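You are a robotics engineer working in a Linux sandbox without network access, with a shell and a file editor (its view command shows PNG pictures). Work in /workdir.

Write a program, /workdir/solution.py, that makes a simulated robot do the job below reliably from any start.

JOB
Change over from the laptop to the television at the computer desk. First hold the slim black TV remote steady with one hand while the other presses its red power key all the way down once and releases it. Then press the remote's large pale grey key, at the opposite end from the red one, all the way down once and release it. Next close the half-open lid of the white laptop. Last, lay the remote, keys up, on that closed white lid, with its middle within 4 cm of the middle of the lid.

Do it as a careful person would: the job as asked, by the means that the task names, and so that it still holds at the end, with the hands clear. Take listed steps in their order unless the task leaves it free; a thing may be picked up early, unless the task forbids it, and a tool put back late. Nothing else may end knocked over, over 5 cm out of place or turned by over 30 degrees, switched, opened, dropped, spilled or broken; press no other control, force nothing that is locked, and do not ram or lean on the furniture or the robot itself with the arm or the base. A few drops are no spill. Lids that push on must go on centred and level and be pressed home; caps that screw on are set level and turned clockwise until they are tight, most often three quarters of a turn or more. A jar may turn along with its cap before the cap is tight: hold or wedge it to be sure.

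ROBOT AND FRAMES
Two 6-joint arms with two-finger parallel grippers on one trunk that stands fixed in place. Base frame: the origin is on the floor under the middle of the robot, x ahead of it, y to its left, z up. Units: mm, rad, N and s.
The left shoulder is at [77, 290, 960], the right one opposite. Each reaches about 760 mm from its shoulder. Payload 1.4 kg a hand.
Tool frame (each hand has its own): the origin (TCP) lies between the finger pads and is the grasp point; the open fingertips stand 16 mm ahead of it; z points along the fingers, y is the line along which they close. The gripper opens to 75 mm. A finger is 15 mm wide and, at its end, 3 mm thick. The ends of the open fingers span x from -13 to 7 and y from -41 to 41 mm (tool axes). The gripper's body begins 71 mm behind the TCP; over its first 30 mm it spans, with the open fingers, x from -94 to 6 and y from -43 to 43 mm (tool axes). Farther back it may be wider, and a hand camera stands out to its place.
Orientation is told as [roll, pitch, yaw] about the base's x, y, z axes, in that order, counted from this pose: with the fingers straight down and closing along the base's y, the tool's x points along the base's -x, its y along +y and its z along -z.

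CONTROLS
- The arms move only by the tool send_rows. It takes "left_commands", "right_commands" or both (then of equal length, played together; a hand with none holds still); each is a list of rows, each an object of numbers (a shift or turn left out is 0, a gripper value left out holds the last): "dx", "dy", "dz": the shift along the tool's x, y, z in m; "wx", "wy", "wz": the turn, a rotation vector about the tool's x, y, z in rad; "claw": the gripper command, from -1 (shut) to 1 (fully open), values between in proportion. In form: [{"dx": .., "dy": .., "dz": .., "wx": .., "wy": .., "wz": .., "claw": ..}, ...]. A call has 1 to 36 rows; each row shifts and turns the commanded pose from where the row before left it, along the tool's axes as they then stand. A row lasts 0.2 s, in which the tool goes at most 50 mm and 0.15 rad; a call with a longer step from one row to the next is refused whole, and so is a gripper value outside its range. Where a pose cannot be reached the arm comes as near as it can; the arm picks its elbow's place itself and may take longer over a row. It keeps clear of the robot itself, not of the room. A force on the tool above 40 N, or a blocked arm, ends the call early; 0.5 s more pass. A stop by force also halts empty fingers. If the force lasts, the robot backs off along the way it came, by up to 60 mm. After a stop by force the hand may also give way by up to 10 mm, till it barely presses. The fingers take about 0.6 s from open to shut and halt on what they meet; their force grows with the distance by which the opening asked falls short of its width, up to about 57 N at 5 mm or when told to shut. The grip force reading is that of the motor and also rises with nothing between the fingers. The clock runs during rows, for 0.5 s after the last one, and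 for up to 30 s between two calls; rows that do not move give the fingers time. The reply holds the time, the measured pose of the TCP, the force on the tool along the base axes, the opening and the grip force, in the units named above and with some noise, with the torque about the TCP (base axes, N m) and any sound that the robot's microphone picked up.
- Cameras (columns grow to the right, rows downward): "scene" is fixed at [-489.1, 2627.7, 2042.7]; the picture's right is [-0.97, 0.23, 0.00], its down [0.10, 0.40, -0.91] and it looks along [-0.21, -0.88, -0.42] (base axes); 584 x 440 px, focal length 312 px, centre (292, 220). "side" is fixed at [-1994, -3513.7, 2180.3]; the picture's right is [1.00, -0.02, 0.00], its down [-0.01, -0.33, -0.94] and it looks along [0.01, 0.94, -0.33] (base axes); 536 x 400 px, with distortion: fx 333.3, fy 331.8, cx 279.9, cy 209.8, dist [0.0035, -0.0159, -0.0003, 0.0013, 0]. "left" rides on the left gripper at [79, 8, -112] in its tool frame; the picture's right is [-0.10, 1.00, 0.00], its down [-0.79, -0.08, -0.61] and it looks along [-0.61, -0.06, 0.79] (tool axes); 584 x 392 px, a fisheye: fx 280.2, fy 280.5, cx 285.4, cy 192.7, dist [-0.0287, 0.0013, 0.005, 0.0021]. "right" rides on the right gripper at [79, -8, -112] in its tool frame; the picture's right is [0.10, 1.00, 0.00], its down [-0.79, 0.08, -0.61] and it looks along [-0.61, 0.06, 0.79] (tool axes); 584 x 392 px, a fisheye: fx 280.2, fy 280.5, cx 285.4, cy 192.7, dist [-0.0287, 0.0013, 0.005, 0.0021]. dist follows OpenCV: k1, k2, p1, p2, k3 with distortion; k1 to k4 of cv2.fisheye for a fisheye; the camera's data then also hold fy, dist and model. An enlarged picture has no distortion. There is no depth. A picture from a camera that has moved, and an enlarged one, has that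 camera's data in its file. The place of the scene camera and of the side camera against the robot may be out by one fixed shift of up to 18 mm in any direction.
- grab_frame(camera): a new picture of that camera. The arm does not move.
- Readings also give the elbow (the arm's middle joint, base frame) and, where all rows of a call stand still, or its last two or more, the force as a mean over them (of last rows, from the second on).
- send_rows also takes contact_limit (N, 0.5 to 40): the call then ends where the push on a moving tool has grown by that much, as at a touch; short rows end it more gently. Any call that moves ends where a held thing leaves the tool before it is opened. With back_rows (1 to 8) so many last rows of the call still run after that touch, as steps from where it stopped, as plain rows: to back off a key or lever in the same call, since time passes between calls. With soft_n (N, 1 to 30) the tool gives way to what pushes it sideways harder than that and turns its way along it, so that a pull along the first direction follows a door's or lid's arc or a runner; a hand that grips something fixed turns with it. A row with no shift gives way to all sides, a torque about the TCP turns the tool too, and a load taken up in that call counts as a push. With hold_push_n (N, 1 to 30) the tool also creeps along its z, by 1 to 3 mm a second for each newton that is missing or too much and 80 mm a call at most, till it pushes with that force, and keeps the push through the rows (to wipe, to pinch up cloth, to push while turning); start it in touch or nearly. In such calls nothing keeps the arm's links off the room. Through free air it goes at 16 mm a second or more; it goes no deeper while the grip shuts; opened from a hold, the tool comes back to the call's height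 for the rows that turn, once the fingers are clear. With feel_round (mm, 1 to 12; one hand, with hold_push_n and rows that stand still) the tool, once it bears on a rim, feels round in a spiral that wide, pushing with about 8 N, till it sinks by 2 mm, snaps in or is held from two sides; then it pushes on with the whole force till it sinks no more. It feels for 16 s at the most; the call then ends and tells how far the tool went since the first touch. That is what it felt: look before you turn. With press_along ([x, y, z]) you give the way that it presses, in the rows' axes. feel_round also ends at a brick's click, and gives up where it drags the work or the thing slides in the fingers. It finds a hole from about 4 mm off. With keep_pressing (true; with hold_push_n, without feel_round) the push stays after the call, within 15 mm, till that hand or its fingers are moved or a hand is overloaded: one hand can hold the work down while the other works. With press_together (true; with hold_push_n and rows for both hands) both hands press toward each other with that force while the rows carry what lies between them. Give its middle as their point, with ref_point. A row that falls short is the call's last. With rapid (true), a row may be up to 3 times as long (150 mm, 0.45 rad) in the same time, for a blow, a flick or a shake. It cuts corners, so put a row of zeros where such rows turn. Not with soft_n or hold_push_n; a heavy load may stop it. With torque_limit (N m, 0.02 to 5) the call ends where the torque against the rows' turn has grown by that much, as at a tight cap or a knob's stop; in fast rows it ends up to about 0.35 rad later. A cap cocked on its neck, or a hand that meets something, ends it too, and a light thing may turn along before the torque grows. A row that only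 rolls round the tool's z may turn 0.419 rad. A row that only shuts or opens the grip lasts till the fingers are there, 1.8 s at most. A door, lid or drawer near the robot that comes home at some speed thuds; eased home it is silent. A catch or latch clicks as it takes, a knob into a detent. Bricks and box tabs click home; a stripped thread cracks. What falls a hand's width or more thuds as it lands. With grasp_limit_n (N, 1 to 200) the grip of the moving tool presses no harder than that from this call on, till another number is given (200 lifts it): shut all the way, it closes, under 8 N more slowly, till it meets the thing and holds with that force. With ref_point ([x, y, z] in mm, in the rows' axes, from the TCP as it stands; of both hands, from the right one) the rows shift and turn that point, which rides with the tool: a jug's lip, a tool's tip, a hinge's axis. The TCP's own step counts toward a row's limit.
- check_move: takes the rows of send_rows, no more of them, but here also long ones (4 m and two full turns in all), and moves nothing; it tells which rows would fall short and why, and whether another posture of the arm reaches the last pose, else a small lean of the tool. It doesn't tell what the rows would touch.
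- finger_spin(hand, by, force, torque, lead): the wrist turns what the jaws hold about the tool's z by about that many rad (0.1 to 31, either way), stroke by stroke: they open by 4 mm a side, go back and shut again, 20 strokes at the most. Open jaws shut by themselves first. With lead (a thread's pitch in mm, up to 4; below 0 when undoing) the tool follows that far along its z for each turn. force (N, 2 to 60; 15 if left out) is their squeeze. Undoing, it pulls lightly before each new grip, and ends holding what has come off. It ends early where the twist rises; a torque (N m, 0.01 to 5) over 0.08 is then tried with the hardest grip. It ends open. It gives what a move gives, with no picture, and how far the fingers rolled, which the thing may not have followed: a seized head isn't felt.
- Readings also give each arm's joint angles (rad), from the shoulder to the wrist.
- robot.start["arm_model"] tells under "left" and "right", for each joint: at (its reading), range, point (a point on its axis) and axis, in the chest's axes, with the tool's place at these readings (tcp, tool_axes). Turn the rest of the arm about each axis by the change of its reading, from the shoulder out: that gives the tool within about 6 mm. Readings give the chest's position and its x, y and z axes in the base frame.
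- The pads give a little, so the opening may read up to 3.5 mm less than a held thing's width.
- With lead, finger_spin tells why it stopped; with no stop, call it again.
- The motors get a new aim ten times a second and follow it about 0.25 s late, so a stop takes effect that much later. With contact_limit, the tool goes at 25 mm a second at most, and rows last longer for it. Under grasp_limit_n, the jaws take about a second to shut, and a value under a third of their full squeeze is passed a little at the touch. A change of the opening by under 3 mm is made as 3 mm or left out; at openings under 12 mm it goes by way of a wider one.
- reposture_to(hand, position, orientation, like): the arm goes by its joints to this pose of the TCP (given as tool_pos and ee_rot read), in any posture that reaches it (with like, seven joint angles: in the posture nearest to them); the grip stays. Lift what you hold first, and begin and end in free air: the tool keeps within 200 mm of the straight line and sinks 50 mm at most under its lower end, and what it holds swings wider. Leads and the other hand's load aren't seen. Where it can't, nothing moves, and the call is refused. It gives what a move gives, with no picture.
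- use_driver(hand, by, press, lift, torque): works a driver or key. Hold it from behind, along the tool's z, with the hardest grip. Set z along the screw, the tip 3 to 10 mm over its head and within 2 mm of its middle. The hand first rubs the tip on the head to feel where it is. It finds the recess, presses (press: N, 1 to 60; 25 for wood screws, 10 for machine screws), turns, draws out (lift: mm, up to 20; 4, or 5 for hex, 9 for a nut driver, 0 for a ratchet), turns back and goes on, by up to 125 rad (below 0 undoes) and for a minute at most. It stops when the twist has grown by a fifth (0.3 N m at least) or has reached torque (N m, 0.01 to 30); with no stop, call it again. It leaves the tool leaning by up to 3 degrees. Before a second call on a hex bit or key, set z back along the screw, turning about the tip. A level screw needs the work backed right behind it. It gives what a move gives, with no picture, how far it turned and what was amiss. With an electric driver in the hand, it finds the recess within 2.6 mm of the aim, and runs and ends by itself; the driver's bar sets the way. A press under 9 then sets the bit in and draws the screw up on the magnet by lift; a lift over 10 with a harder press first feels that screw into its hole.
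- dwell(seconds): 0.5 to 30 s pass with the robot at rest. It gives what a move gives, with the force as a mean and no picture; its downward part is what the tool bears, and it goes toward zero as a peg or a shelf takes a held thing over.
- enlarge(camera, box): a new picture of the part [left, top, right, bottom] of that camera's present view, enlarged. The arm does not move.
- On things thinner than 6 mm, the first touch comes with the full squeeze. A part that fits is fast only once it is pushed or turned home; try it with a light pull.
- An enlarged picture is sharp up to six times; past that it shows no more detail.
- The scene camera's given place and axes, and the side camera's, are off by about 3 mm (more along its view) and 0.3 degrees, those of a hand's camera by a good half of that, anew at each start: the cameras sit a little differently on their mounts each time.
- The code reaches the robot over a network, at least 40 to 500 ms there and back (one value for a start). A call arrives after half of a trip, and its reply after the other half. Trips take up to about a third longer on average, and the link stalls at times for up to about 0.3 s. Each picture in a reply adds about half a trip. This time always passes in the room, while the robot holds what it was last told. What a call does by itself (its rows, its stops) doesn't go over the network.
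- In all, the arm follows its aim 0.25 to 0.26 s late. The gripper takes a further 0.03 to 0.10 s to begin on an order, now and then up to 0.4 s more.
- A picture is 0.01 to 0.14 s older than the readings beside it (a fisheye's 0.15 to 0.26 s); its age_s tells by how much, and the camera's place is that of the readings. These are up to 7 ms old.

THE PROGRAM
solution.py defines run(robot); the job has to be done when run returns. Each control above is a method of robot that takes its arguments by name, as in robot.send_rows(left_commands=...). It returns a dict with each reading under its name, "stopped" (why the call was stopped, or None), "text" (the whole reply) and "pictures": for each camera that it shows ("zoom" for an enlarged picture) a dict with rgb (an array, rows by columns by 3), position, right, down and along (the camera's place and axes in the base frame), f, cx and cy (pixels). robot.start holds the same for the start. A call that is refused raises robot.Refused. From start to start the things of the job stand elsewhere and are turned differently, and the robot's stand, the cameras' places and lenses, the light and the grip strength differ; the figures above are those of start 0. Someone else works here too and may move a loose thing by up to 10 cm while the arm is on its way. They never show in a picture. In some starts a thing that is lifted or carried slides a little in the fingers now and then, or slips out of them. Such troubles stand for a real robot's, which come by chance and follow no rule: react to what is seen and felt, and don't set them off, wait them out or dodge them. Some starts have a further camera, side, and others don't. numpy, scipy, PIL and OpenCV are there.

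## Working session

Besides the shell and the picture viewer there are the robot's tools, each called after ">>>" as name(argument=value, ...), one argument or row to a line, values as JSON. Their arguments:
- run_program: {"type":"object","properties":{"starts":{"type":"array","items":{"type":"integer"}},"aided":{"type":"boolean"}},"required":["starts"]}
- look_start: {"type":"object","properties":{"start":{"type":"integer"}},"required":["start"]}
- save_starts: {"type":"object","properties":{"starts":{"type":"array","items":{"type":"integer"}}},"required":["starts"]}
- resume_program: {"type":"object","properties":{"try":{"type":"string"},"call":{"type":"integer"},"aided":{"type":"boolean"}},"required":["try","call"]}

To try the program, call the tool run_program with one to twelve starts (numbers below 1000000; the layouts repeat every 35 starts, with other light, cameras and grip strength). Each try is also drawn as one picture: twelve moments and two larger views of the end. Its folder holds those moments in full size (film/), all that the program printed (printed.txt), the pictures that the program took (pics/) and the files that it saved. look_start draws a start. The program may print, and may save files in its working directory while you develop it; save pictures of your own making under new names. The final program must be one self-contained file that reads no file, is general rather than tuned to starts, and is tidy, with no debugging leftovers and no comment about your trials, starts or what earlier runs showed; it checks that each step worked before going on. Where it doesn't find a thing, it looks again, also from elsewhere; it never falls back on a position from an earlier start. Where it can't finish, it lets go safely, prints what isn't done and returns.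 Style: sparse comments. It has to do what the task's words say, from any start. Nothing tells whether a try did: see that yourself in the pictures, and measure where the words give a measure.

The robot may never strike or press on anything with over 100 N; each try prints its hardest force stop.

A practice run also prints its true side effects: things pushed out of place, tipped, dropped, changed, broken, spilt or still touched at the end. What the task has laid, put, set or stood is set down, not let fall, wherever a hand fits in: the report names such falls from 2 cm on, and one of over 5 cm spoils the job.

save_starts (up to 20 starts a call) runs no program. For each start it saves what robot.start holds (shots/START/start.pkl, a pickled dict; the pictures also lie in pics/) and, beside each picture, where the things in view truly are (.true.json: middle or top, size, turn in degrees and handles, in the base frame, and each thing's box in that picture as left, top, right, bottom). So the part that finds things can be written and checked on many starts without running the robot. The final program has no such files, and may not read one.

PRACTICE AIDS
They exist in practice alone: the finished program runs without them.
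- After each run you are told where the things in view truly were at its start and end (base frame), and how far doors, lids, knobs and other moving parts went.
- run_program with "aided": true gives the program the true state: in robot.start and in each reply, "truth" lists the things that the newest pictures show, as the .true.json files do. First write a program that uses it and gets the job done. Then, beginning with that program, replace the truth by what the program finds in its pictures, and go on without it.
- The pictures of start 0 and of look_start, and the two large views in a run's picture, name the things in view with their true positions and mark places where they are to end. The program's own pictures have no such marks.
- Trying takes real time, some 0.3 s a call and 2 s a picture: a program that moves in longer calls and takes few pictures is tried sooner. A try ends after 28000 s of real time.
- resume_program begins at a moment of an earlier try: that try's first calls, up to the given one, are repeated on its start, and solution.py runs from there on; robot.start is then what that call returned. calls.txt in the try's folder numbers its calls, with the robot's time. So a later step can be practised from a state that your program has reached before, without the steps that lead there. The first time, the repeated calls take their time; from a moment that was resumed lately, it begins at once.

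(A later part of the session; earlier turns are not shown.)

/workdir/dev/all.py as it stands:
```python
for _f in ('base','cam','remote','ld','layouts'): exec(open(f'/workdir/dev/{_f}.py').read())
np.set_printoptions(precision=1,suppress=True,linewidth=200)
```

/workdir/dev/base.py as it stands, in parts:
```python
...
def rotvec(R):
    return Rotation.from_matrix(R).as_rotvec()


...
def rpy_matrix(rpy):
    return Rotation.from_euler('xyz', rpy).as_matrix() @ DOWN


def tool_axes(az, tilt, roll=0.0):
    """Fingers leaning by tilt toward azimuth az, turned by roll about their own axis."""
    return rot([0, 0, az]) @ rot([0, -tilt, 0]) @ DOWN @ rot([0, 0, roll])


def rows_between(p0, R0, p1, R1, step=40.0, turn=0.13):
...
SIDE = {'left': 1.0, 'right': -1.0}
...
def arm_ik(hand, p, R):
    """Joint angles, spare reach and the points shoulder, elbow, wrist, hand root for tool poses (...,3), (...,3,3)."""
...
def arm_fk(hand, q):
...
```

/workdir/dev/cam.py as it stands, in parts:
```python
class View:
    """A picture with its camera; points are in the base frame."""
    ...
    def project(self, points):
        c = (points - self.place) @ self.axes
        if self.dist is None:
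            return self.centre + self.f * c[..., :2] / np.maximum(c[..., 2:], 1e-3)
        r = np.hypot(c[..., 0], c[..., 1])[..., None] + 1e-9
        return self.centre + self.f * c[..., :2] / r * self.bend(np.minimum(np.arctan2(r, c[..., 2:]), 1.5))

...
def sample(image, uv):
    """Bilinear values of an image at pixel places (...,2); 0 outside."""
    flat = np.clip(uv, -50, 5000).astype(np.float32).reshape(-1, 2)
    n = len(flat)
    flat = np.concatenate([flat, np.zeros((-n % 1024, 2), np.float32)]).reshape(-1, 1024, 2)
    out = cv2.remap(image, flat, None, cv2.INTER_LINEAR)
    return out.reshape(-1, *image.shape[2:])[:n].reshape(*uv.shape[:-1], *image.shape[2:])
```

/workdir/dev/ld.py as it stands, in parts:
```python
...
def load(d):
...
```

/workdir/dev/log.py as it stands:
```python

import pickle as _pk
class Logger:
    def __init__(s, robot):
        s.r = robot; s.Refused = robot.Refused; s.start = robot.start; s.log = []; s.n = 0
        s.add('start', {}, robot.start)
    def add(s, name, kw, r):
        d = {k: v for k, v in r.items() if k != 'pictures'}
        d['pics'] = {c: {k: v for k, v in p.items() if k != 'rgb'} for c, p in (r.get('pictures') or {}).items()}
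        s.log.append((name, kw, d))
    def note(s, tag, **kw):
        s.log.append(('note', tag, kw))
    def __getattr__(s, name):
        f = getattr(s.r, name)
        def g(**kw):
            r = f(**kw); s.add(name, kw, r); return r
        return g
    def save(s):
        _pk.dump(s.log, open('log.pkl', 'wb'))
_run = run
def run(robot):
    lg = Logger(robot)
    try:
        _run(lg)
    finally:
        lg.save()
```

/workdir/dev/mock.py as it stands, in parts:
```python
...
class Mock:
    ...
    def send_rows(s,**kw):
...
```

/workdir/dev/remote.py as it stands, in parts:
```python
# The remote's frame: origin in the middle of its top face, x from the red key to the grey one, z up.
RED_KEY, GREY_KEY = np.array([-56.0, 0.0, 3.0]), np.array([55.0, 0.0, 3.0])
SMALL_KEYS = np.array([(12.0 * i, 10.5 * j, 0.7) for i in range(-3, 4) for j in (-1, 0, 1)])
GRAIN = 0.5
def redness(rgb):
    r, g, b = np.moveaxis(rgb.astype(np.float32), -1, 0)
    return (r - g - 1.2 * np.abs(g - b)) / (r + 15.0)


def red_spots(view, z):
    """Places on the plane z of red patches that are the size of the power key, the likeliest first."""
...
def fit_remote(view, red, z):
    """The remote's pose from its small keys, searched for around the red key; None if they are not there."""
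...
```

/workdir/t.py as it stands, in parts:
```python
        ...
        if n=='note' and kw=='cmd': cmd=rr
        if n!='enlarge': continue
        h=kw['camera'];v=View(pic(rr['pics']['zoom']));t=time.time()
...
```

View /workdir/tmp/a.png

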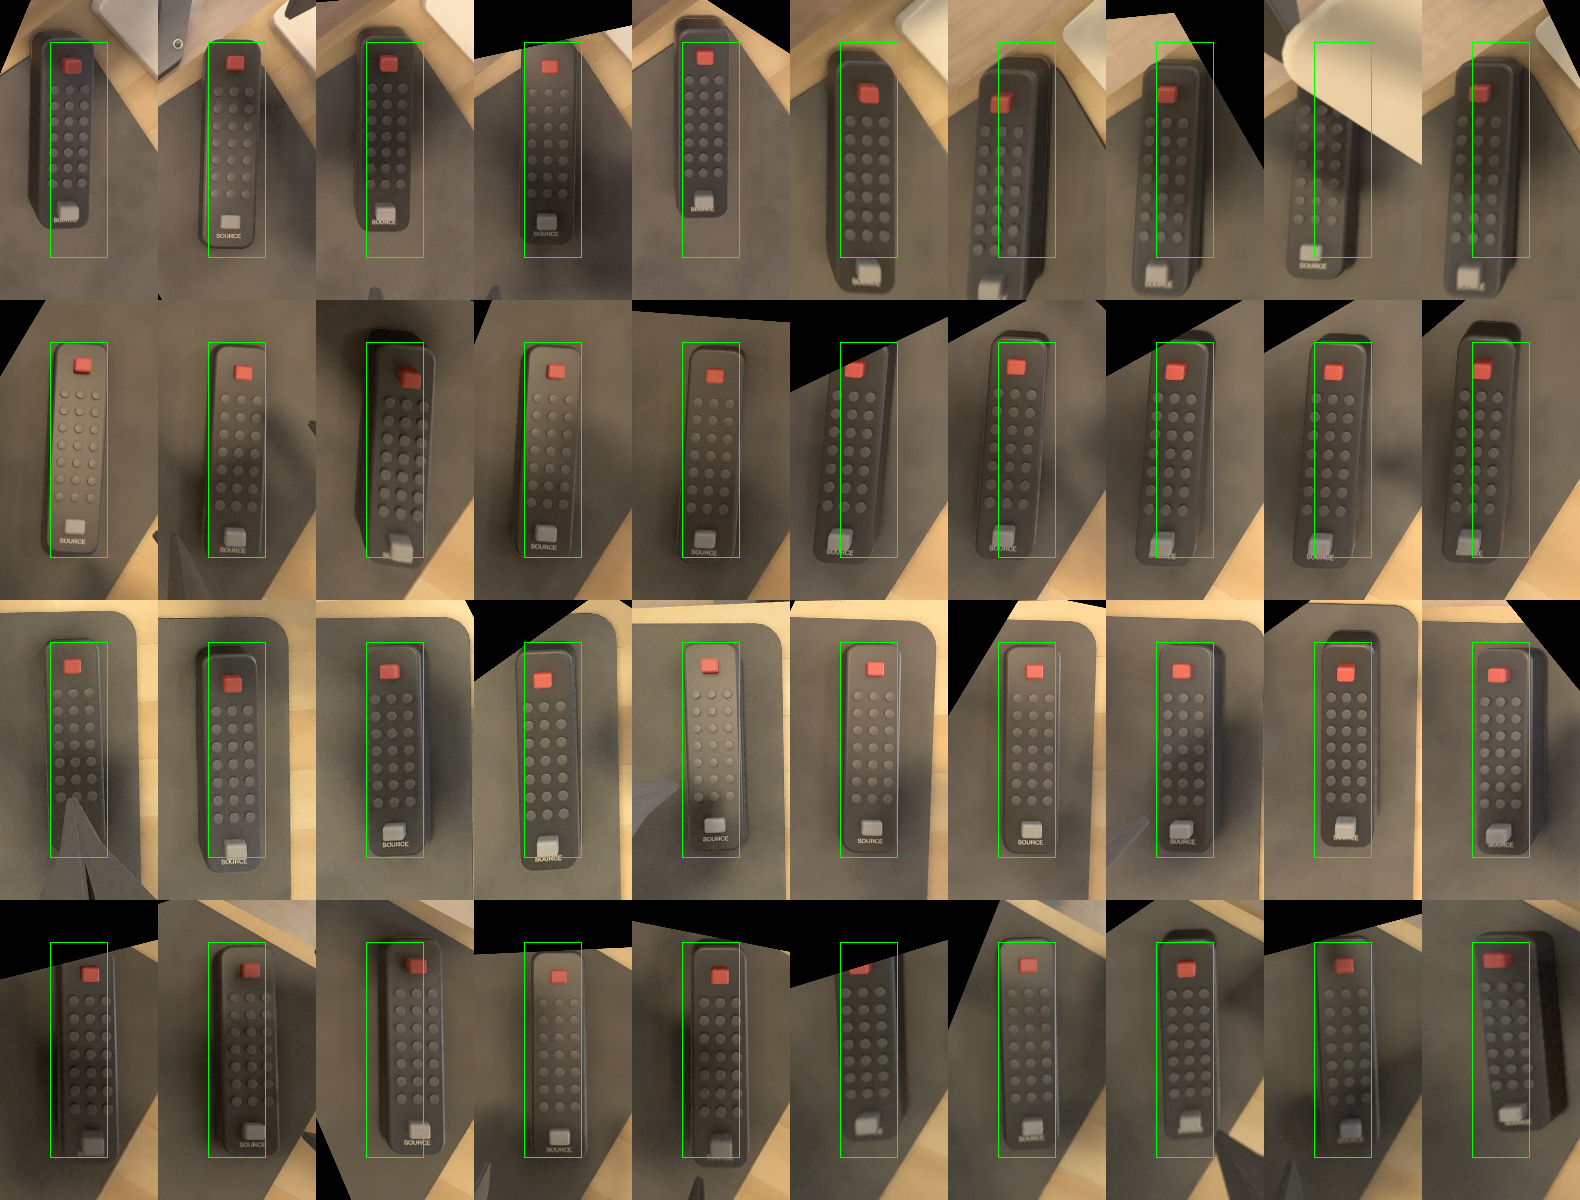

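```bash
cd /workdir; sed -i 's/reshape(\*uv.shape\[:-1\], \*image.shape\[2:\])/reshape(uv.shape[:-1] + image.shape[2:])/' dev/cam.py; python3 t.py
```

```text
Traceback (most recent call last):
  File "/workdir/t.py", line 15, in <module>
    p=np.array(rr[h+'_tool_pos']);R=rpy_matrix(rr[h+'_ee_rot'])
               ~~^^^^^^^^^^^^^^^
KeyError: 'right_tool_pos'
```

```bash
cd /workdir; sed -i "s/        if n!='enlarge': continue/        if n=='send_rows': last=rr\n        if n!='enlarge': continue/; s/rr\[h+'_tool_pos'\]/last[h+'_tool_pos']/; s/rr\[h+'_ee_rot'\]/last[h+'_ee_rot']/" t.py; python3 t.py
```

```text
0 r 21 0.10 dp [0.9 8.1 2. ] dR [-3.2 -2.8 -1.6] tool [ 4.2 -1.5 -0.8] dq [ 3.1  2.1 -1.5  0.1 -6.2  1.6] trk [-0.3 -0.2 -0.4  0.3  0.5  0.1] 2.3
0 r 21 0.17 dp [17.6  8.7 -0.6] dR [-3.3  4.3  2. ] tool [-3.8  3.9 -2.1] dq [  0.6  13.2 -22.5  14.6  -1.2  -1.4] trk [ 0.1 -0.3 -0.1  0.  -0.1  0.4] 2.7
0 r 21 0.14 dp [ 3.6  7.8 -4.5] dR [-3.8 -3.9 -0.4] tool [ 0.7 -5.4 -0.7] dq [ 3.6  0.6  1.1 -2.8 -6.2  2.2] trk [-0.   0.9 -0.9  0.4  0.2 -0.3] -1.5
0 r 21 0.21 dp [-3.6 10.  -4.4] dR [-5.1 -5.3  0.4] tool [ 1.6 -7.1 -1.2] dq [ 3.9 -3.3  6.1 -6.  -7.1  2.3] trk [ 0.1 -0.2 -0.3  0.1 -0.2  0.4] 3.0
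0 r 21 0.09 dp [ 4.1  3.5 -2.3] dR [-3.  -4.1 -0.9] tool [-3.  -4.1 -1. ] dq [ 3.3  1.3  1.5 -4.5 -6.2  0.7] trk [-0.2  0.6 -0.6  0.4  0.3 -0.4] -0.4
0 l 21 0.09 dp [  9.4  13.1 -17.5] dR [-2.1  1.3 -0.1] tool [ 0.   1.9 -1.6] dq [ 3.1  1.1  3.7 -6.  -3.8  1.1] trk [ 0.1 -0.7 -0.5  0.9 -0.2  0.3] 6.2
0 l 21 0.06 dp [ -3.    0.8 -15.9] dR [0.8 1.1 2.2] tool [ 0.4  1.6 -2. ] dq [-0.7  2.   0.5 -1.4  1.7 -2.4] trk [-0.2  0.7 -0.1 -0.2  0.5 -0.3] -4.5
0 l 21 0.12 dp [ -2.4   5.7 -14.1] dR [1.5 0.3 2.6] tool [-1.2  2.1 -1.8] dq [-0.4  0.3  2.2 -1.4  2.4 -1.9] trk [ 0.1 -0.6  0.4 -0.2  0.3  0.4] 4.5
0 left none 0
0 l 21 0.13 dp [  0.    6.4 -14.4] dR [1.2 0.7 2.5] tool [-0.4  2.1 -1.9] dq [ 0.   1.2  0.7 -0.5  1.6 -1.9] trk [ 0.1  0.9 -0.2  0.3 -0.3  0.6] -8.0
14 r 11 0.19 dp [ 12.    4.  -12.3] dR [0.5 5.9 4.2] tool [-3.1  5.1 -4.2] dq [  0.1  13.2 -20.   12.7   1.1  -4.5] trk [ 0.1 -0.5 -0.2  0.3 -0.6  0.3] 4.1
14 r 21 0.17 dp [ 1.7  2.6 -7.9] dR [-2.5 -0.7  2.5] tool [ 2.5 -0.3 -2.6] dq [ 1.8  1.4  0.3 -1.5 -2.5 -0.8] trk [-0.3  0.8 -0.5  0.   0.3 -0.6] -2.8
14 r 21 0.10 dp [ 7.5 -0.9 -7.8] dR [-3.1  0.6  2.8] tool [ 0.2  0.5 -4.2] dq [-0.6  4.  -0.6 -3.   0.2 -4.5] trk [-0.7  0.4 -0.8  0.8  0.9 -0.4] 0.0
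14 r 21 0.10 dp [ 0.2 18.5 -9.4] dR [-6.3 -0.3  3.2] tool [ 4.2  4.1 -3.9] dq [ 5.7  4.  -2.5  0.8 -6.1  1.9] trk [ 0.1 -0.4  0.5 -0.2 -0.2  0.4] 0.5
14 r 21 0.19 dp [-11.   -6.  -14.4] dR [ 0.6 -3.5  4. ] tool [-2.8 -3.2 -3.2] dq [ 0.5 -5.9 10.7 -9.1 -0.6 -3.7] trk [-0.3 -0.7  0.6 -0.6  0.2 -0.7] 1.3
14 l 21 0.09 dp [  1.6  -4.1 -11. ] dR [ 1.7 -0.7  5.1] tool [-2.6 -3.9 -2.8] dq [-1.9  0.9  0.7 -1.3  5.9 -4.2] trk [ 0.2 -0.6 -0.5  0.7  0.2  0.4] 6.0
14 l 21 0.13 dp [  6.5   0.8 -12.1] dR [ 1.5 -2.2  4.7] tool [-1.2 -4.3 -3. ] dq [-0.8  0.6  1.5 -2.4  4.8 -3.7] trk [ 0.2 -0.7  0.6 -0.3 -0.2  0.6] 3.5
14 l 21 0.13 dp [  3.9  -3.5 -11. ] dR [ 1.3 -0.8  4.6] tool [-2.  -3.4 -2.8] dq [-1.3  1.7 -0.5 -0.7  4.8 -3.9] trk [-0.2  0.8 -0.2  0.2 -0.4 -0.1] -5.9
14 l 21 0.11 dp [  3.4  -3.4 -11.9] dR [ 1.7 -0.9  4.6] tool [-1.6 -4.  -2.5] dq [-1.4  1.1  0.3 -1.3  5.3 -3.5] trk [-0.2 -0.6  0.3  0.7  0.2  0.6] 1.4
14 l 21 0.09 dp [ 10.5  -2.1 -14. ] dR [ 0.7 -0.8  4.5] tool [-1.  -3.6 -2.7] dq [-0.5  2.9 -0.7 -1.8  4.  -3.1] trk [ 0.1  0.8 -0.1  0.1 -0.3  0.2] -5.3
19 r 21 0.24 dp [-0.7  2.8 -9.7] dR [ 0.5 -4.7 -2.1] tool [-0.1 -4.6  2.4] dq [ 1.  -3.3  7.1 -7.7 -2.1  3.1] trk [-0.1 -0.9  0.9  0.1 -0.1 -0.5] 2.6
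19 r 21 0.10 dp [ -1.7  11.9 -17.6] dR [ 0.1 -1.8 -1.9] tool [2.1 0.4 1.6] dq [ 2.5  4.2  0.7 -4.3 -3.   3.9] trk [-0.1  0.6 -0.4  0.3  0.5  0.5] -2.2
19 r 21 0.15 dp [ -5.  -15.2  -5.7] dR [ 5.9 -3.1 -0.2] tool [-4.6  4.4  2.2] dq [ -2.9  -7.7  12.4 -11.4   3.1  -2.5] trk [ 0.3 -0.5  0.2  0.2 -0.4 -0.2] 2.1
19 r 21 0.14 dp [  0.7  -3.7 -15.3] dR [ 2.6 -2.8 -1.1] tool [-0.4 -2.4  3.1] dq [-0.2 -2.4  7.2 -7.9 -0.7  1.1] trk [-0.3 -0.5  0.3  0.   0.4  0.4] 1.1
19 r 19 0.15 dp [  7.1 -15.7  -5.1] dR [ 9.6  2.7 -2.7] tool [ 0.2 10.1  2.2] dq [-6.2  1.7  1.9 -2.8  9.8 -4. ] trk [ 0.1 -0.3 -0.7  0.6 -0.5 -0.4] 4.2
19 l 21 0.17 dp [-8.2 14.7 -3.2] dR [-6.5 -4.2  0.3] tool [ 6.2  4.4 -1.2] dq [  1.  -15.4  29.7 -21.8  -1.6   0.5] trk [ 0.3 -0.5 -0.4  0.7 -0.2  0.4] 5.5
19 l 21 0.24 dp [-6.8  2.4 -7.7] dR [-3.  -5.   0.1] tool [ 5.7  0.3 -1. ] dq [ -1.   -7.1  14.8 -13.2   1.6  -0.9] trk [-0.2  0.9 -0.4  0.4 -0.3 -0.7] -5.3
19 l 21 0.16 dp [-2.7 -3.4 -0.6] dR [ 2.4 -2.7  1.9] tool [-4.   0.6 -0.7] dq [-1.8  1.  -1.3  0.9  4.6 -2.4] trk [ 0.2 -0.7  0.1  0.1 -0.  -0.2] 5.0
19 l 21 0.11 dp [ 0.9 -4.8 -6.4] dR [-0.1 -2.6  1. ] tool [ 1.6 -2.3 -0. ] dq [-1.6  1.2  1.4 -4.3  3.1 -1. ] trk [-0.   0.7 -0.6  0.7 -0.3  0.6] -3.4
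19 l 21 0.08 dp [-3.8 -2.5  0.5] dR [ 1.7 -1.6  1.6] tool [-2.8  0.1  0.3] dq [-1.6 -0.1 -0.   0.3  3.8 -1. ] trk [-0.2 -0.8  0.8 -0.2  0.5 -0.5] 2.5
20 r 21 0.17 dp [ 0.3 -5.  -3.8] dR [-1.6  1.  -0.9] tool [ 1.9  0.8 -0.2] dq [-0.3  1.3 -0.9  1.4 -1.   0.1] trk [-0.2 -0.6 -0.   0.2  0.5 -0.4] 2.7
20 r 21 0.13 dp [-0.1 -1.6 -0.7] dR [-4.6  1.  -1.3] tool [1.1 4.7 0.7] dq [ 1.3  3.3 -3.6  4.1 -3.2  2.2] trk [-0.3 -0.6  0.7 -0.5 -0.4  0.3] 0.6
20 r 21 0.11 dp [ 3.1 -3.7 -8.4] dR [-4.1  0.  -1.2] tool [-0.4  4.  -1.3] dq [ 0.   4.5 -1.7  1.2 -2.1  0.6] trk [-0.2  0.2 -0.3  0.6  0.7  0.4] -1.3
20 r 20 0.29 dp [-7.6 -3.  -2.9] dR [-0.5 -2.8 -0.2] tool [-0.4 -2.8 -0. ] dq [ 0.8 -3.4  5.2 -4.2 -1.7  0.8] trk [-0.1 -0.7  0.5  0.  -0.1 -0.6] 1.8
20 r 21 0.17 dp [ 1.9 -5.6 -7.4] dR [-0.9 -0.2 -0.5] tool [ 0.8 -0.7 -0. ] dq [-0.6  1.4  0.7 -2.  -0.7 -0.5] trk [-0.6  0.4 -0.5  0.8  0.7 -0.7] -0.9
20 left none 1
20 l 21 0.20 dp [ 0.3 -2.3 -8.9] dR [-0.8 -7.1 -2.2] tool [ 6.6 -2.3  2.7] dq [ -1.8  -2.1   7.1 -10.3   4.8   1.8] trk [ 0.3 -0.6  0.4 -0.  -0.4  0.5] 3.4
20 l 21 0.13 dp [ 1.9 -9.7 -9.8] dR [ 1.5 -6.8 -0.3] tool [ 1.8 -5.2  4.3] dq [-2.8  1.7  0.9 -5.5  6.5  2. ] trk [-0.2  0.6 -0.2  0.4  0.4 -0.2] -4.4
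20 l 19 0.21 dp [ 0.9 -7.6 -9.7] dR [ 0.8 -7.6 -2. ] tool [ 0.2 -7.2  3.2] dq [-2.6 -2.2  6.3 -8.   6.5  1. ] trk [-0.1 -1.2  1.3 -0.7 -0.1 -0.6] 4.9
20 l 21 0.08 dp [ -1.2 -10.6   2.2] dR [ 2.5 -5.6  0.4] tool [-4.2  2.7  3.5] dq [-3.7  1.3 -1.5 -0.5  7.3  0.6] trk [ 0.2  0.9 -0.7  0.8  0.3 -0.3] -4.4
15
0.2756929397583008
```

```bash
cd /workdir; cat > t2.py <<'E'
exec(open('dev/all.py').read());import time
obs=[]
_sp=solve_pose
def solve_pose(view,model,pixels,origin,axes,z):
    global lastobs
    r=_sp(view,model,pixels,origin,axes,z);lastobs=(view,model,pixels,r[0],r[1],r[2]);return r
for s in (0,14,19,20):
    L=load(f'runs/008_start{s}')
    for n,kw,rr in L:
        if n!='enlarge': continue
        v=View(pic(rr['pics']['zoom']));sp=red_spots(v,762)
        if sp and fit_remote(v,sp[0],760): obs.append(lastobs)
for sy in (10.3,10.5,10.7,10.8,10.9,11,11.1,11.3):
    tot=[]
    for v,m,px,o,A,miss in obs:
        m2=m*[1,sy/10.5,1];k=miss<1
        tot.append(np.sqrt((_sp(v,m2[k],px[k],o,A,760)[2]**2).mean()))
    print(sy,'%.4f %.4f'%(np.mean(tot),np.median(tot)))
E
python3 t2.py
```

```text
10.3 0.2459 0.2200
10.5 0.1842 0.1688
10.7 0.1285 0.1221
10.8 0.1053 0.1026
10.9 0.0880 0.0824
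11 0.0801 0.0727
11.1 0.0844 0.0819
11.3 0.1193 0.1054
```

View /workdir/tmp/a.png

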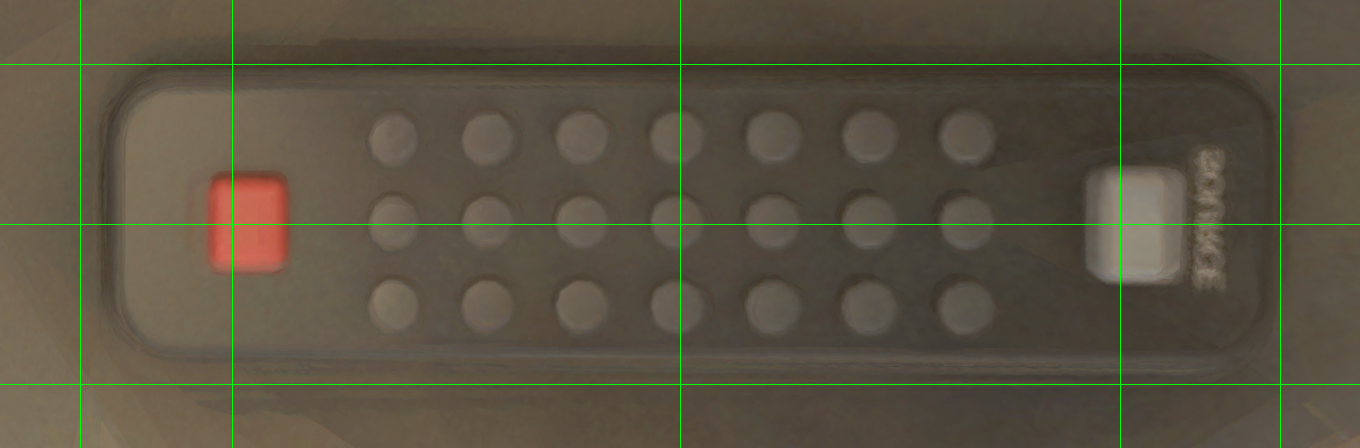

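```bash
cd /workdir; sed -i 's/10.5 \* j/11.0 * j/' dev/remote.py; cat > t2.py <<'E'
exec(open('dev/all.py').read());import time
D=[];G=[];ims=[]
for s in (0,14,19,20):
    L=load(f'runs/008_start{s}')
    for n,kw,rr in L:
        if n!='enlarge': continue
        v=View(pic(rr['pics']['zoom']));sp=red_spots(v,762)
        f=sp and fit_remote(v,sp[0],760)
        if not f: continue
        o,A,k,m=f
        for key,out in((RED_KEY,D),(GREY_KEY,G)):
            x,y=np.meshgrid(np.arange(-14,14,.1),np.arange(-14,14,.1))
            uv=v.project(o+np.stack([x+key[0],y,0*x+.7],-1)@A.T)
            if uv.min()<0 or uv.max()>583: continue
            if out is D: M=sample(redness(v.rgb),uv);M=M>0.2
            else: continue
            e=(v.place-o-A@key)@A
            xs=np.where(M.sum(0)>30)[0];ys=np.where(M.sum(1)>30)[0]
            out.append((*(-e[:2]/e[2]),x[0,xs[0]],x[0,xs[-1]],y[ys[0],0],y[ys[-1],0]))
        e=(v.place-o)@A;e/=e[2]
        if np.hypot(e[0],e[1])<0.33:
            x,y=np.meshgrid(np.arange(-85,85,.125),np.arange(-24,24,.125))
            im=sample(v.rgb[:,:,::-1].copy(),v.project(o+np.stack([x,y,0*x+.7],-1)@A.T));im=(255*(im/255.)**0.7).astype('u1').copy()
            for g in (-75,-56,0,55,75): cv2.line(im,(int((g+85)*8),0),(int((g+85)*8),999),(0,255,0),1)
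            for g in (-20,0,20): cv2.line(im,(0,int((g+24)*8)),(1999,int((g+24)*8)),(0,255,0),1)
            ims.append(im);print(((v.place-o)@A))
D=np.array(D);np.set_printoptions(precision=2)
for j,nm in((0,'x'),(1,'y')):
    t=D[:,j];lo,hi=D[:,2+2*j],D[:,3+2*j]
    X=np.c_[np.ones(len(t)),np.maximum(t,0),np.minimum(t,0)]
    print(nm,np.linalg.lstsq(X,lo,rcond=None)[0],np.linalg.lstsq(X,hi,rcond=None)[0],np.std(lo-X@np.linalg.lstsq(X,lo,rcond=None)[0]))
cv2.imwrite('tmp/a.png',cv2.resize(np.vstack(ims[:2]),None,fx=.75,fy=.75,interpolation=cv2.INTER_AREA))
E
python3 t2.py
```

```text
[ 46.7 -68.9 262. ]
[ 46.2 -42.1 212.5]
[ 13.3  47.1 202.3]
[-60.9 -10.5 208.8]
x [-3.86 -1.44  3.09] [ 6.39  3.03 -0.49] 0.2087664043573247
y [-6.3  -1.15  3.25] [ 5.8   3.4  -1.75] 0.20259960840665234
```

View /workdir/tmp/a.png

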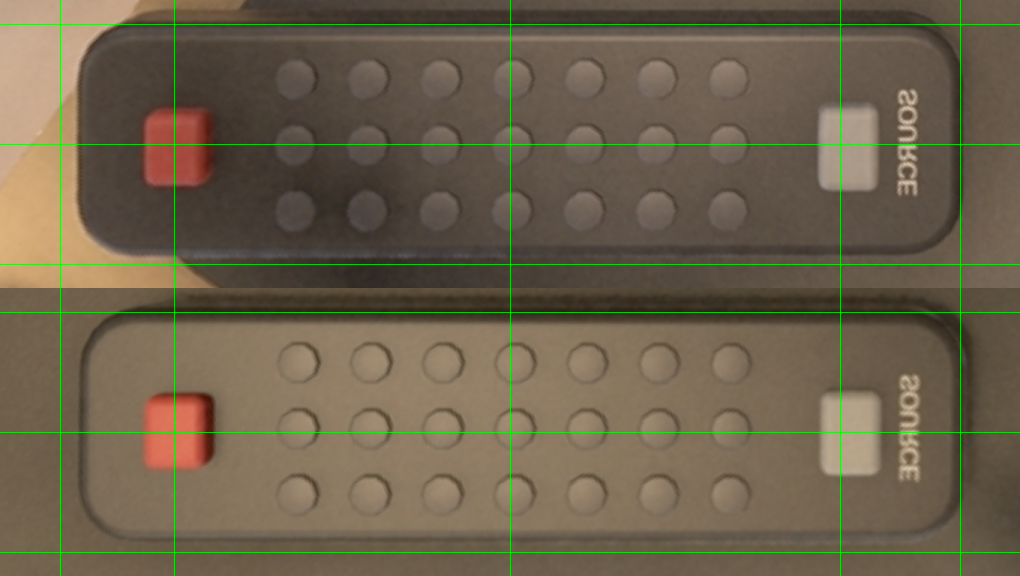

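```bash
cd /workdir; sed -i 's/(12.0 \* i, 11.0 \* j, 0.7)/(12.0 * i - 1.2, 11.0 * j, 0.0)/; s/np.array(\[-56.0, 0.0, 3.0\]), np.array(\[55.0, 0.0, 3.0\])/np.array([-56.0, 0.0, 3.2]), np.array([55.0, 0.0, 3.2])/' dev/remote.py; sed -i "s/print(s,h\[0\],k,.*/print(s,h[0],k,'dp',pt-p,'dR',np.degrees(rotvec(C)),'tool',np.degrees(R.T@rotvec(C)),'q',q)/" t.py; python3 t.py
cat > t2.py <<'E'
exec(open('dev/all.py').read())
O=pickle.load(open('tmp/err.pkl','rb'))
for s in (0,14,19,20):
  for h in ('right','left'):
    D=[o for o in O if o[0]==s and o[1]==h]
    def res(v):
        e=[]
        for _,_,p,R,pt,Rt in D:
            q=arm_ik(h,p,R)[0];p2,R2=arm_fk(h,q+v[:6])
            e+=list((p2-pt)/3)+list(np.degrees(rotvec(R2@Rt.T)))
        return np.r_[e,v[:6]/0.1]
    f=least_squares(res,np.zeros(6));e=f.fun[:-6].reshape(-1,6)
    print(s,h,np.degrees(f.x),'rms p',np.sqrt((e[:,:3]**2).mean(0))*3,'rms R',np.sqrt((e[:,3:]**2).mean(0)))
E
python3 t2.py
```

```text
0 r 21 dp [-4.1  3.5  5.9] dR [-1.2 -2.4 -0.6] tool [ 2.  -1.9 -0.2] q [ 0.6  0.2  2.2  0.1 -0.5  0.1]
0 r 21 dp [0.9 1.9 3.9] dR [-0.9 -1.8  1.3] tool [ 1.9  0.6 -1.3] q [ 0.4  0.7  1.2  1.2  0.  -1. ]
0 r 21 dp [-0.4  4.2  3.7] dR [-1.5 -2.5  0.3] tool [-0.5 -2.8 -0.6] q [ 0.4  0.2  2.   0.7 -0.2  1. ]
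0 r 21 dp [-0.7  5.1  1.8] dR [-1.8 -2.4  0.7] tool [ 0.2 -2.9 -1. ] q [ 0.3  0.7  1.3  1.  -0.   0.8]
0 r 21 dp [-1.3  2.4  7. ] dR [-1.2 -2.6 -0.3] tool [-2.1 -1.9 -0.4] q [ 0.5 -0.2  2.5  0.2 -0.4  1.7]
0 l 21 dp [ 2.3 10.  -9. ] dR [-0.1  2.2  0.9] tool [-1.9  0.6 -1.3] q [-0.9  0.5  1.9  0.1  0.4 -1.7]
0 l 21 dp [-0.4  9.7 -9. ] dR [0.9 2.9 1. ] tool [ 2.3  0.6 -2.2] q [-0.9  0.3  2.   0.  -0.1  1.1]
0 l 21 dp [ 1.5 11.2 -8.7] dR [1.4 3.1 1.4] tool [ 1.8  2.1 -2.5] q [-0.9  0.8  1.2  0.5 -0.2  0.6]
0 left none 0
0 l 21 dp [  1.7  11.6 -10. ] dR [1.2 3.  1.4] tool [ 2.2  1.8 -2.2] q [-0.9  0.8  1.3  0.4 -0.   0.7]
14 r 13 dp [ 4.  -0.3 -4. ] dR [2.4 1.1 3.4] tool [-2.   0.  -3.8] q [ 0.3  0.9  1.1  1.4  0.1 -0.3]
14 r 21 dp [ 1.3 -2.3 -3.8] dR [0.9 1.4 3.4] tool [-1.4  0.6 -3.4] q [ 0.4  0.4  1.9  0.8 -0.1  0.1]
14 r 21 dp [ 1.6 -4.7 -3. ] dR [-1.9  1.5  3.9] tool [-1.6  0.7 -4.2] q [ 0.7 -0.2  2.7  0.1 -0.5  0.1]
14 r 21 dp [ 1.3  0.8 -4.2] dR [0.6 0.7 4. ] tool [-1.5 -0.  -3.8] q [ 0.4  0.3  1.8  1.   0.  -0.4]
14 r 21 dp [-1.8 -2.5 -4.3] dR [0.6 1.  3.4] tool [-0.7  0.7 -3.4] q [ 0.4  0.3  1.6  1.2 -0.2  0.9]
14 l 21 dp [ 4.6  2.7 -5.7] dR [1.2 1.8 4. ] tool [-2.5 -1.2 -3.6] q [-0.8  0.4  1.8  0.2 -0.2 -1. ]
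14 l 21 dp [ 5.4  3.8 -6.4] dR [1.7 0.6 4.1] tool [-2.3 -1.6 -3.5] q [-0.9  0.8  1.3  0.6 -0.1 -1.2]
14 l 21 dp [ 2.7  1.5 -6.1] dR [1.2 1.4 3.7] tool [-2.4 -1.1 -3.2] q [-0.9  0.6  1.8  0.1 -0.  -1.1]
14 l 21 dp [ 3.4  1.3 -6.6] dR [1.5 1.7 3.7] tool [-2.2 -1.5 -3.4] q [-0.8  0.6  1.7  0.1 -0.2 -1.2]
14 l 21 dp [ 6.4  3.9 -5.8] dR [0.8 1.1 3.8] tool [-1.9 -1.8 -3. ] q [-0.9  0.4  2.1 -0.   0.1 -1.4]
19 r 21 dp [ 2.4  0.4 -2.3] dR [ 1.5 -0.5 -1.9] tool [-1.4 -0.5  2. ] q [ 0.5  0.6  1.4  1.1 -0.1  0.5]
19 r 21 dp [-3.6  3.8 -5.6] dR [ 1.5  0.6 -0.9] tool [-0.7 -0.6  1.6] q [ 1.  -0.   2.2  0.5 -0.4 -0.4]
19 r 21 dp [-1.  -5.2 -1.2] dR [ 2.7 -0.4 -1.4] tool [-0.8  2.2  2. ] q [ 0.7  0.4  1.7  1.1 -0.3  1.9]
19 r 21 dp [ 0.6 -0.1 -6.9] dR [ 1.9  0.1 -1.7] tool [-1.1  0.4  2.3] q [ 0.9  0.6  1.4  1.1 -0.6  0.5]
19 r 19 dp [ 4.2 -4.4 -1.8] dR [ 1.4  1.2 -2.3] tool [0.5 1.7 2.3] q [0.3 0.6 1.6 1.  0.1 1.7]
19 l 21 dp [-1.7 -2.5  0. ] dR [-0.1 -1.   1.1] tool [ 0.9 -0.4 -1.1] q [-0.8  0.9  0.7  1.4  0.1 -2. ]
19 l 21 dp [-3.1 -3.9 -0.3] dR [-0.1 -1.   0.8] tool [ 0.8 -0.5 -0.9] q [-0.8  0.8  1.1  1.2  0.2 -1.9]
19 l 21 dp [-2.   1.5 -0. ] dR [-0.1 -1.   0.9] tool [-1.  -0.5 -0.8] q [-0.9  0.9  1.1  0.8  0.1  0.1]
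19 l 21 dp [-4.1 -1.   1.6] dR [-0.5 -0.6  0.4] tool [ 0.7 -0.4 -0.4] q [-0.8  0.3  2.2  0.   0.1 -1.5]
19 l 21 dp [-3.9  1.6  0.7] dR [-0.2 -0.4  0.6] tool [-0.5 -0.4 -0.3] q [-0.8  0.6  1.7  0.1 -0.  -0. ]
20 r 21 dp [-1.7 -6.6 -2.5] dR [ 0.   2.5 -0.1] tool [ 0.3  2.5 -0. ] q [ 0.6  0.1  2.4  0.1 -0.3  0.6]
20 r 21 dp [-1.2 -9.5 -0.4] dR [ 0.2  1.2 -0.6] tool [-1.1  0.4  0.7] q [ 0.7  0.2  2.1  0.7 -0.  -0.5]
20 r 21 dp [  2.6 -12.2  -2.7] dR [-0.9  1.4 -0.1] tool [-1.5  0.7 -0.3] q [ 1.1 -0.1  2.5  0.4 -0.5 -0.6]
20 r 21 dp [-3.1 -5.2  0.2] dR [ 1.1  1.4 -0.1] tool [-0.6  1.7  0.3] q [0.4 0.3 1.9 0.8 0.  0.7]
20 r 21 dp [-1.4 -5.3 -3.4] dR [-0.2  2.  -0.3] tool [1.3 1.5 0.1] q [ 0.5  0.   2.5  0.1 -0.3  1. ]
20 l 21 dp [ 1.4 -6.1 -2.2] dR [ 1.8 -4.3 -0.2] tool [-1.  -3.2  3.3] q [-0.8  0.5  2.  -0.1 -0.2 -0.9]
20 l 21 dp [ 0.2 -5.  -3.4] dR [ 1.8 -4.1 -2. ] tool [ 2.7 -3.1  2.7] q [-0.9  0.7  1.6  0.7  0.1 -1.9]
20 l 21 dp [-1.3 -7.  -3.5] dR [ 1.7 -4.5 -0.7] tool [ 0.6 -3.3  3.5] q [-0.9  0.4  2.1 -0.  -0.1 -1.4]
20 l 21 dp [ 0.3 -7.3 -6.9] dR [ 1.5 -4.3 -2.1] tool [-0.9 -4.   2.9] q [-0.9  1.   0.9  1.   0.  -1. ]
20 l 21 dp [ 0.4 -6.2  1.3] dR [ 1.1 -4.4 -0.5] tool [-3.1  1.   3.2] q [-1.   0.3  2.1  0.  -0.1  0.7]
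15
0.28357791900634766
0 right [ 1.5 -1.1  1.  -1.3 -2.5  0.3] rms p [1.  1.7 1.6] rms R [0.5 0.4 0.2]
0 left [ 1.3  0.6 -0.1  1.9 -1.3 -1. ] rms p [0.3 0.3 0.5] rms R [0.5 0.2 0.2]
14 right [-0.5  0.6  0.1 -0.3  1.5 -4.2] rms p [1.5 1.8 0.7] rms R [0.2 0.4 0.3]
14 left [-0.   0.9 -0.9  1.5  2.2 -3.2] rms p [1.3 1.  0.3] rms R [0.1 0.1 0.2]
19 right [-0.8 -0.3  1.1 -1.5  1.4  1.2] rms p [2.1 3.3 1.1] rms R [0.5 0.7 0.3]
19 left [-0.5 -0.8  1.5 -1.1  0.7 -1. ] rms p [1.  2.2 0.7] rms R [0.2 0.2 0.3]
20 right [-1.6 -0.1  0.1  1.1  1.4 -1. ] rms p [1.  2.6 0.5] rms R [0.2 0.5 0.2]
20 left [-1.9  0.4  0.2 -2.   4.2  1.4] rms p [1.  0.9 0.9] rms R [0.2 0.2 0.3]
```

```bash
cd /workdir; cat > dev/e4.py <<'E'
def run(robot):
    rng=np.random.default_rng(1)
    r=robot.start
    def pose(h): return np.array(r[h+'_tool_pos']),rpy_matrix(r[h+'_ee_rot'])
    cmd={h:pose(h) for h in SIDE}
    home={'left':arm_ik('left',np.array([380,250,1040.]),tool_axes(-0.3,0.5,0.8))[0],'right':arm_ik('right',np.array([330,-190,1060.]),tool_axes(0.4,0.5))[0]}
    q=dict(home)
    for k in range(45):
        kw={}
        for h in SIDE:
            if k: q[h]=q[h]+rng.normal(0,0.012,6)*rng.choice([0.4,1,2])-0.1*(q[h]-home[h])
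            p,R=arm_fk(h,q[h]);kw[h]=rows_between(*cmd[h],p,R,30 if k==0 else 6,.1 if k==0 else 0.03);cmd[h]=(p,R)
        n=max(map(len,kw.values()))+3
        r=robot.send_rows(**{h+'_commands':v+[{}]*(n-len(v)) for h,v in kw.items()})
        robot.note('q',**{h:q[h].copy() for h in SIDE})
E
cat dev/base.py dev/e4.py dev/log.py > solution.py
```

```text
(no output)
```

>>> run_program(
  starts=[3,5],
)

```text
start 3: the program ran to its end; ended at 82 s after 45 calls; force stops 0; side effects: none; picture: runs/009_start3/film.png
truly, at the start (base frame, mm): tv remote middle [562.0, -156.0, 751.0], turned 102.0 degrees; badge press middle [-3980.0, -210.0, 895.0], turned 90.0 degrees; white laptop lid middle [598.0, 75.0, 823.0], turned to 44.7 degrees (shut 0.0, open 110.0); white laptop middle [579.0, 99.0, 745.0], turned -131.0 degrees
truly, at the end (base frame, mm): tv remote middle [562.0, -156.0, 751.0], turned 102.0 degrees; badge press middle [-3980.0, -210.0, 895.0], turned 90.0 degrees; tv remote power key middle [507.0, -168.0, 760.0], slid to -0.0 (shut 0.0, open 2.0); white laptop lid middle [598.0, 75.0, 823.0], turned to 44.7 degrees (shut 0.0, open 110.0); white laptop middle [579.0, 99.0, 745.0], turned -131.0 degrees; earbud case middle [560.0, 390.0, 760.0], turned -70.0 degrees; cracker middle [614.0, 400.0, 765.0], turned -74.0 degrees; cracker tray middle [613.0, 405.0, 752.0], turned -78.0 degrees
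truly, parts that move: white laptop lid turns from 0 (shut) to 110 (open) degrees: 44.7 at the start, 44.7 to 44.7 on the way, 44.7 at the end; tv remote power key slides from 0 (shut) to 2 (open) mm: -0 at the start, -0 to -0 on the way, -0 at the end

start 5: the program ran to its end; ended at 93 s after 45 calls; force stops 0; side effects: none; picture: runs/009_start5/film.png
truly, at the start (base frame, mm): tv remote middle [607.0, -172.0, 751.0], turned 106.0 degrees; badge press middle [-3980.0, -210.0, 895.0], turned 90.0 degrees; white laptop lid middle [608.0, 219.0, 823.0], turned to 44.7 degrees (shut 0.0, open 110.0); white laptop middle [603.0, 189.0, 745.0], turned 0.0 degrees
truly, at the end (base frame, mm): tv remote middle [607.0, -172.0, 751.0], turned 106.0 degrees; badge press middle [-3980.0, -210.0, 895.0], turned 90.0 degrees; tv remote power key middle [553.0, -188.0, 760.0], slid to -0.0 (shut 0.0, open 2.0); white laptop lid middle [608.0, 219.0, 823.0], turned to 44.7 degrees (shut 0.0, open 110.0); white laptop middle [603.0, 189.0, 745.0], turned 0.0 degrees; earbud case middle [560.0, 390.0, 760.0], turned -70.0 degrees; cracker middle [614.0, 400.0, 765.0], turned -74.0 degrees; cracker tray middle [613.0, 405.0, 752.0], turned -78.0 degrees
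truly, parts that move: white laptop lid turns from 0 (shut) to 110 (open) degrees: 44.7 at the start, 44.7 to 44.7 on the way, 44.7 at the end; tv remote power key slides from 0 (shut) to 2 (open) mm: -0 at the start, -0 to -0 on the way, -0 at the end
```

```bash
cd /workdir; cat > t2.py <<'E'
exec(open('dev/all.py').read());np.set_printoptions(precision=2)
def jac(h,q):
    p,R=arm_fk(h,q);P,Rs=arm_fk(h,q+1e-5*np.eye(6))
    return np.r_[(P-p).T/1e-2,np.array([rotvec(r@R.T) for r in Rs]).T/1e-5]
im=np.full((600,1200,3),255,'u1');row=0
for s in (3,5):
  L=load(f'runs/009_start{s}')
  for h in SIDE:
    C=[];Q=[];T=[]
    for n,kw,r in L:
        if n=='send_rows': last=r
        if n=='note':
            q=arm_ik(h,np.array(last[h+'_tool_pos']),rpy_matrix(last[h+'_ee_rot']))[0];C.append(r[h]);Q.append(q)
            T.append(jac(h,q).T@np.r_[last[h+'_mean force'],last[h+'_torque']])
    C,Q,T=map(np.array,(C,Q,T));E=C-Q
    print(s,h,'kp',np.array([np.polyfit(E[:,j],T[:,j],1)[0] for j in range(6)]),'corr',np.array([np.corrcoef(E[:,j],T[:,j])[0,1] for j in range(6)]))
    print('   e max',np.degrees(np.percentile(E,93,0)),'min',np.degrees(np.percentile(E,7,0)))
    if h=='left':
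      for j in range(6):
        pts=np.c_[np.degrees(C[:,j]-C[:,j].mean())*25+100+200*j,-np.degrees(E[:,j])*100+150+300*row].astype('i4')
        cv2.polylines(im,[pts],False,(200,0,0),1,cv2.LINE_AA);cv2.line(im,(0,150+300*row),(1200,150+300*row),(0,0,0))
        for p in pts: cv2.circle(im,tuple(p.tolist()),2,(0,0,255),-1)
      row+=1
cv2.imwrite('tmp/a.png',im)
E
python3 t2.py
```

```text
3 left kp [ -57.76    9.63 -117.21   16.4    -5.3    -1.11] corr [-0.74  0.17 -0.82  0.15 -0.19 -0.06]
   e max [0.37 0.42 0.57 0.35 0.36 0.42] min [-0.11 -0.61 -0.38 -0.46 -0.36 -0.31]
3 right kp [-48.26  -1.94 -78.47 -24.66  -2.34  -2.84] corr [-0.79 -0.03 -0.72 -0.32 -0.07 -0.22]
   e max [0.34 0.49 0.41 0.43 0.23 0.3 ] min [-0.22 -0.34 -0.57 -0.53 -0.38 -0.3 ]
5 left kp [ -33.91  -14.44 -139.56   14.76   -3.45   -1.41] corr [-0.56 -0.21 -0.8   0.11 -0.14 -0.08]
   e max [0.37 0.43 0.4  0.54 0.23 0.43] min [-0.11 -0.66 -0.55 -0.24 -0.38 -0.37]
5 right kp [-39.52  -1.6  -91.4  -13.77  -8.73  -1.24] corr [-0.65 -0.02 -0.64 -0.12 -0.27 -0.09]
   e max [0.34 0.44 0.35 0.28 0.14 0.33] min [-0.22 -0.47 -0.5  -0.38 -0.42 -0.31]
```

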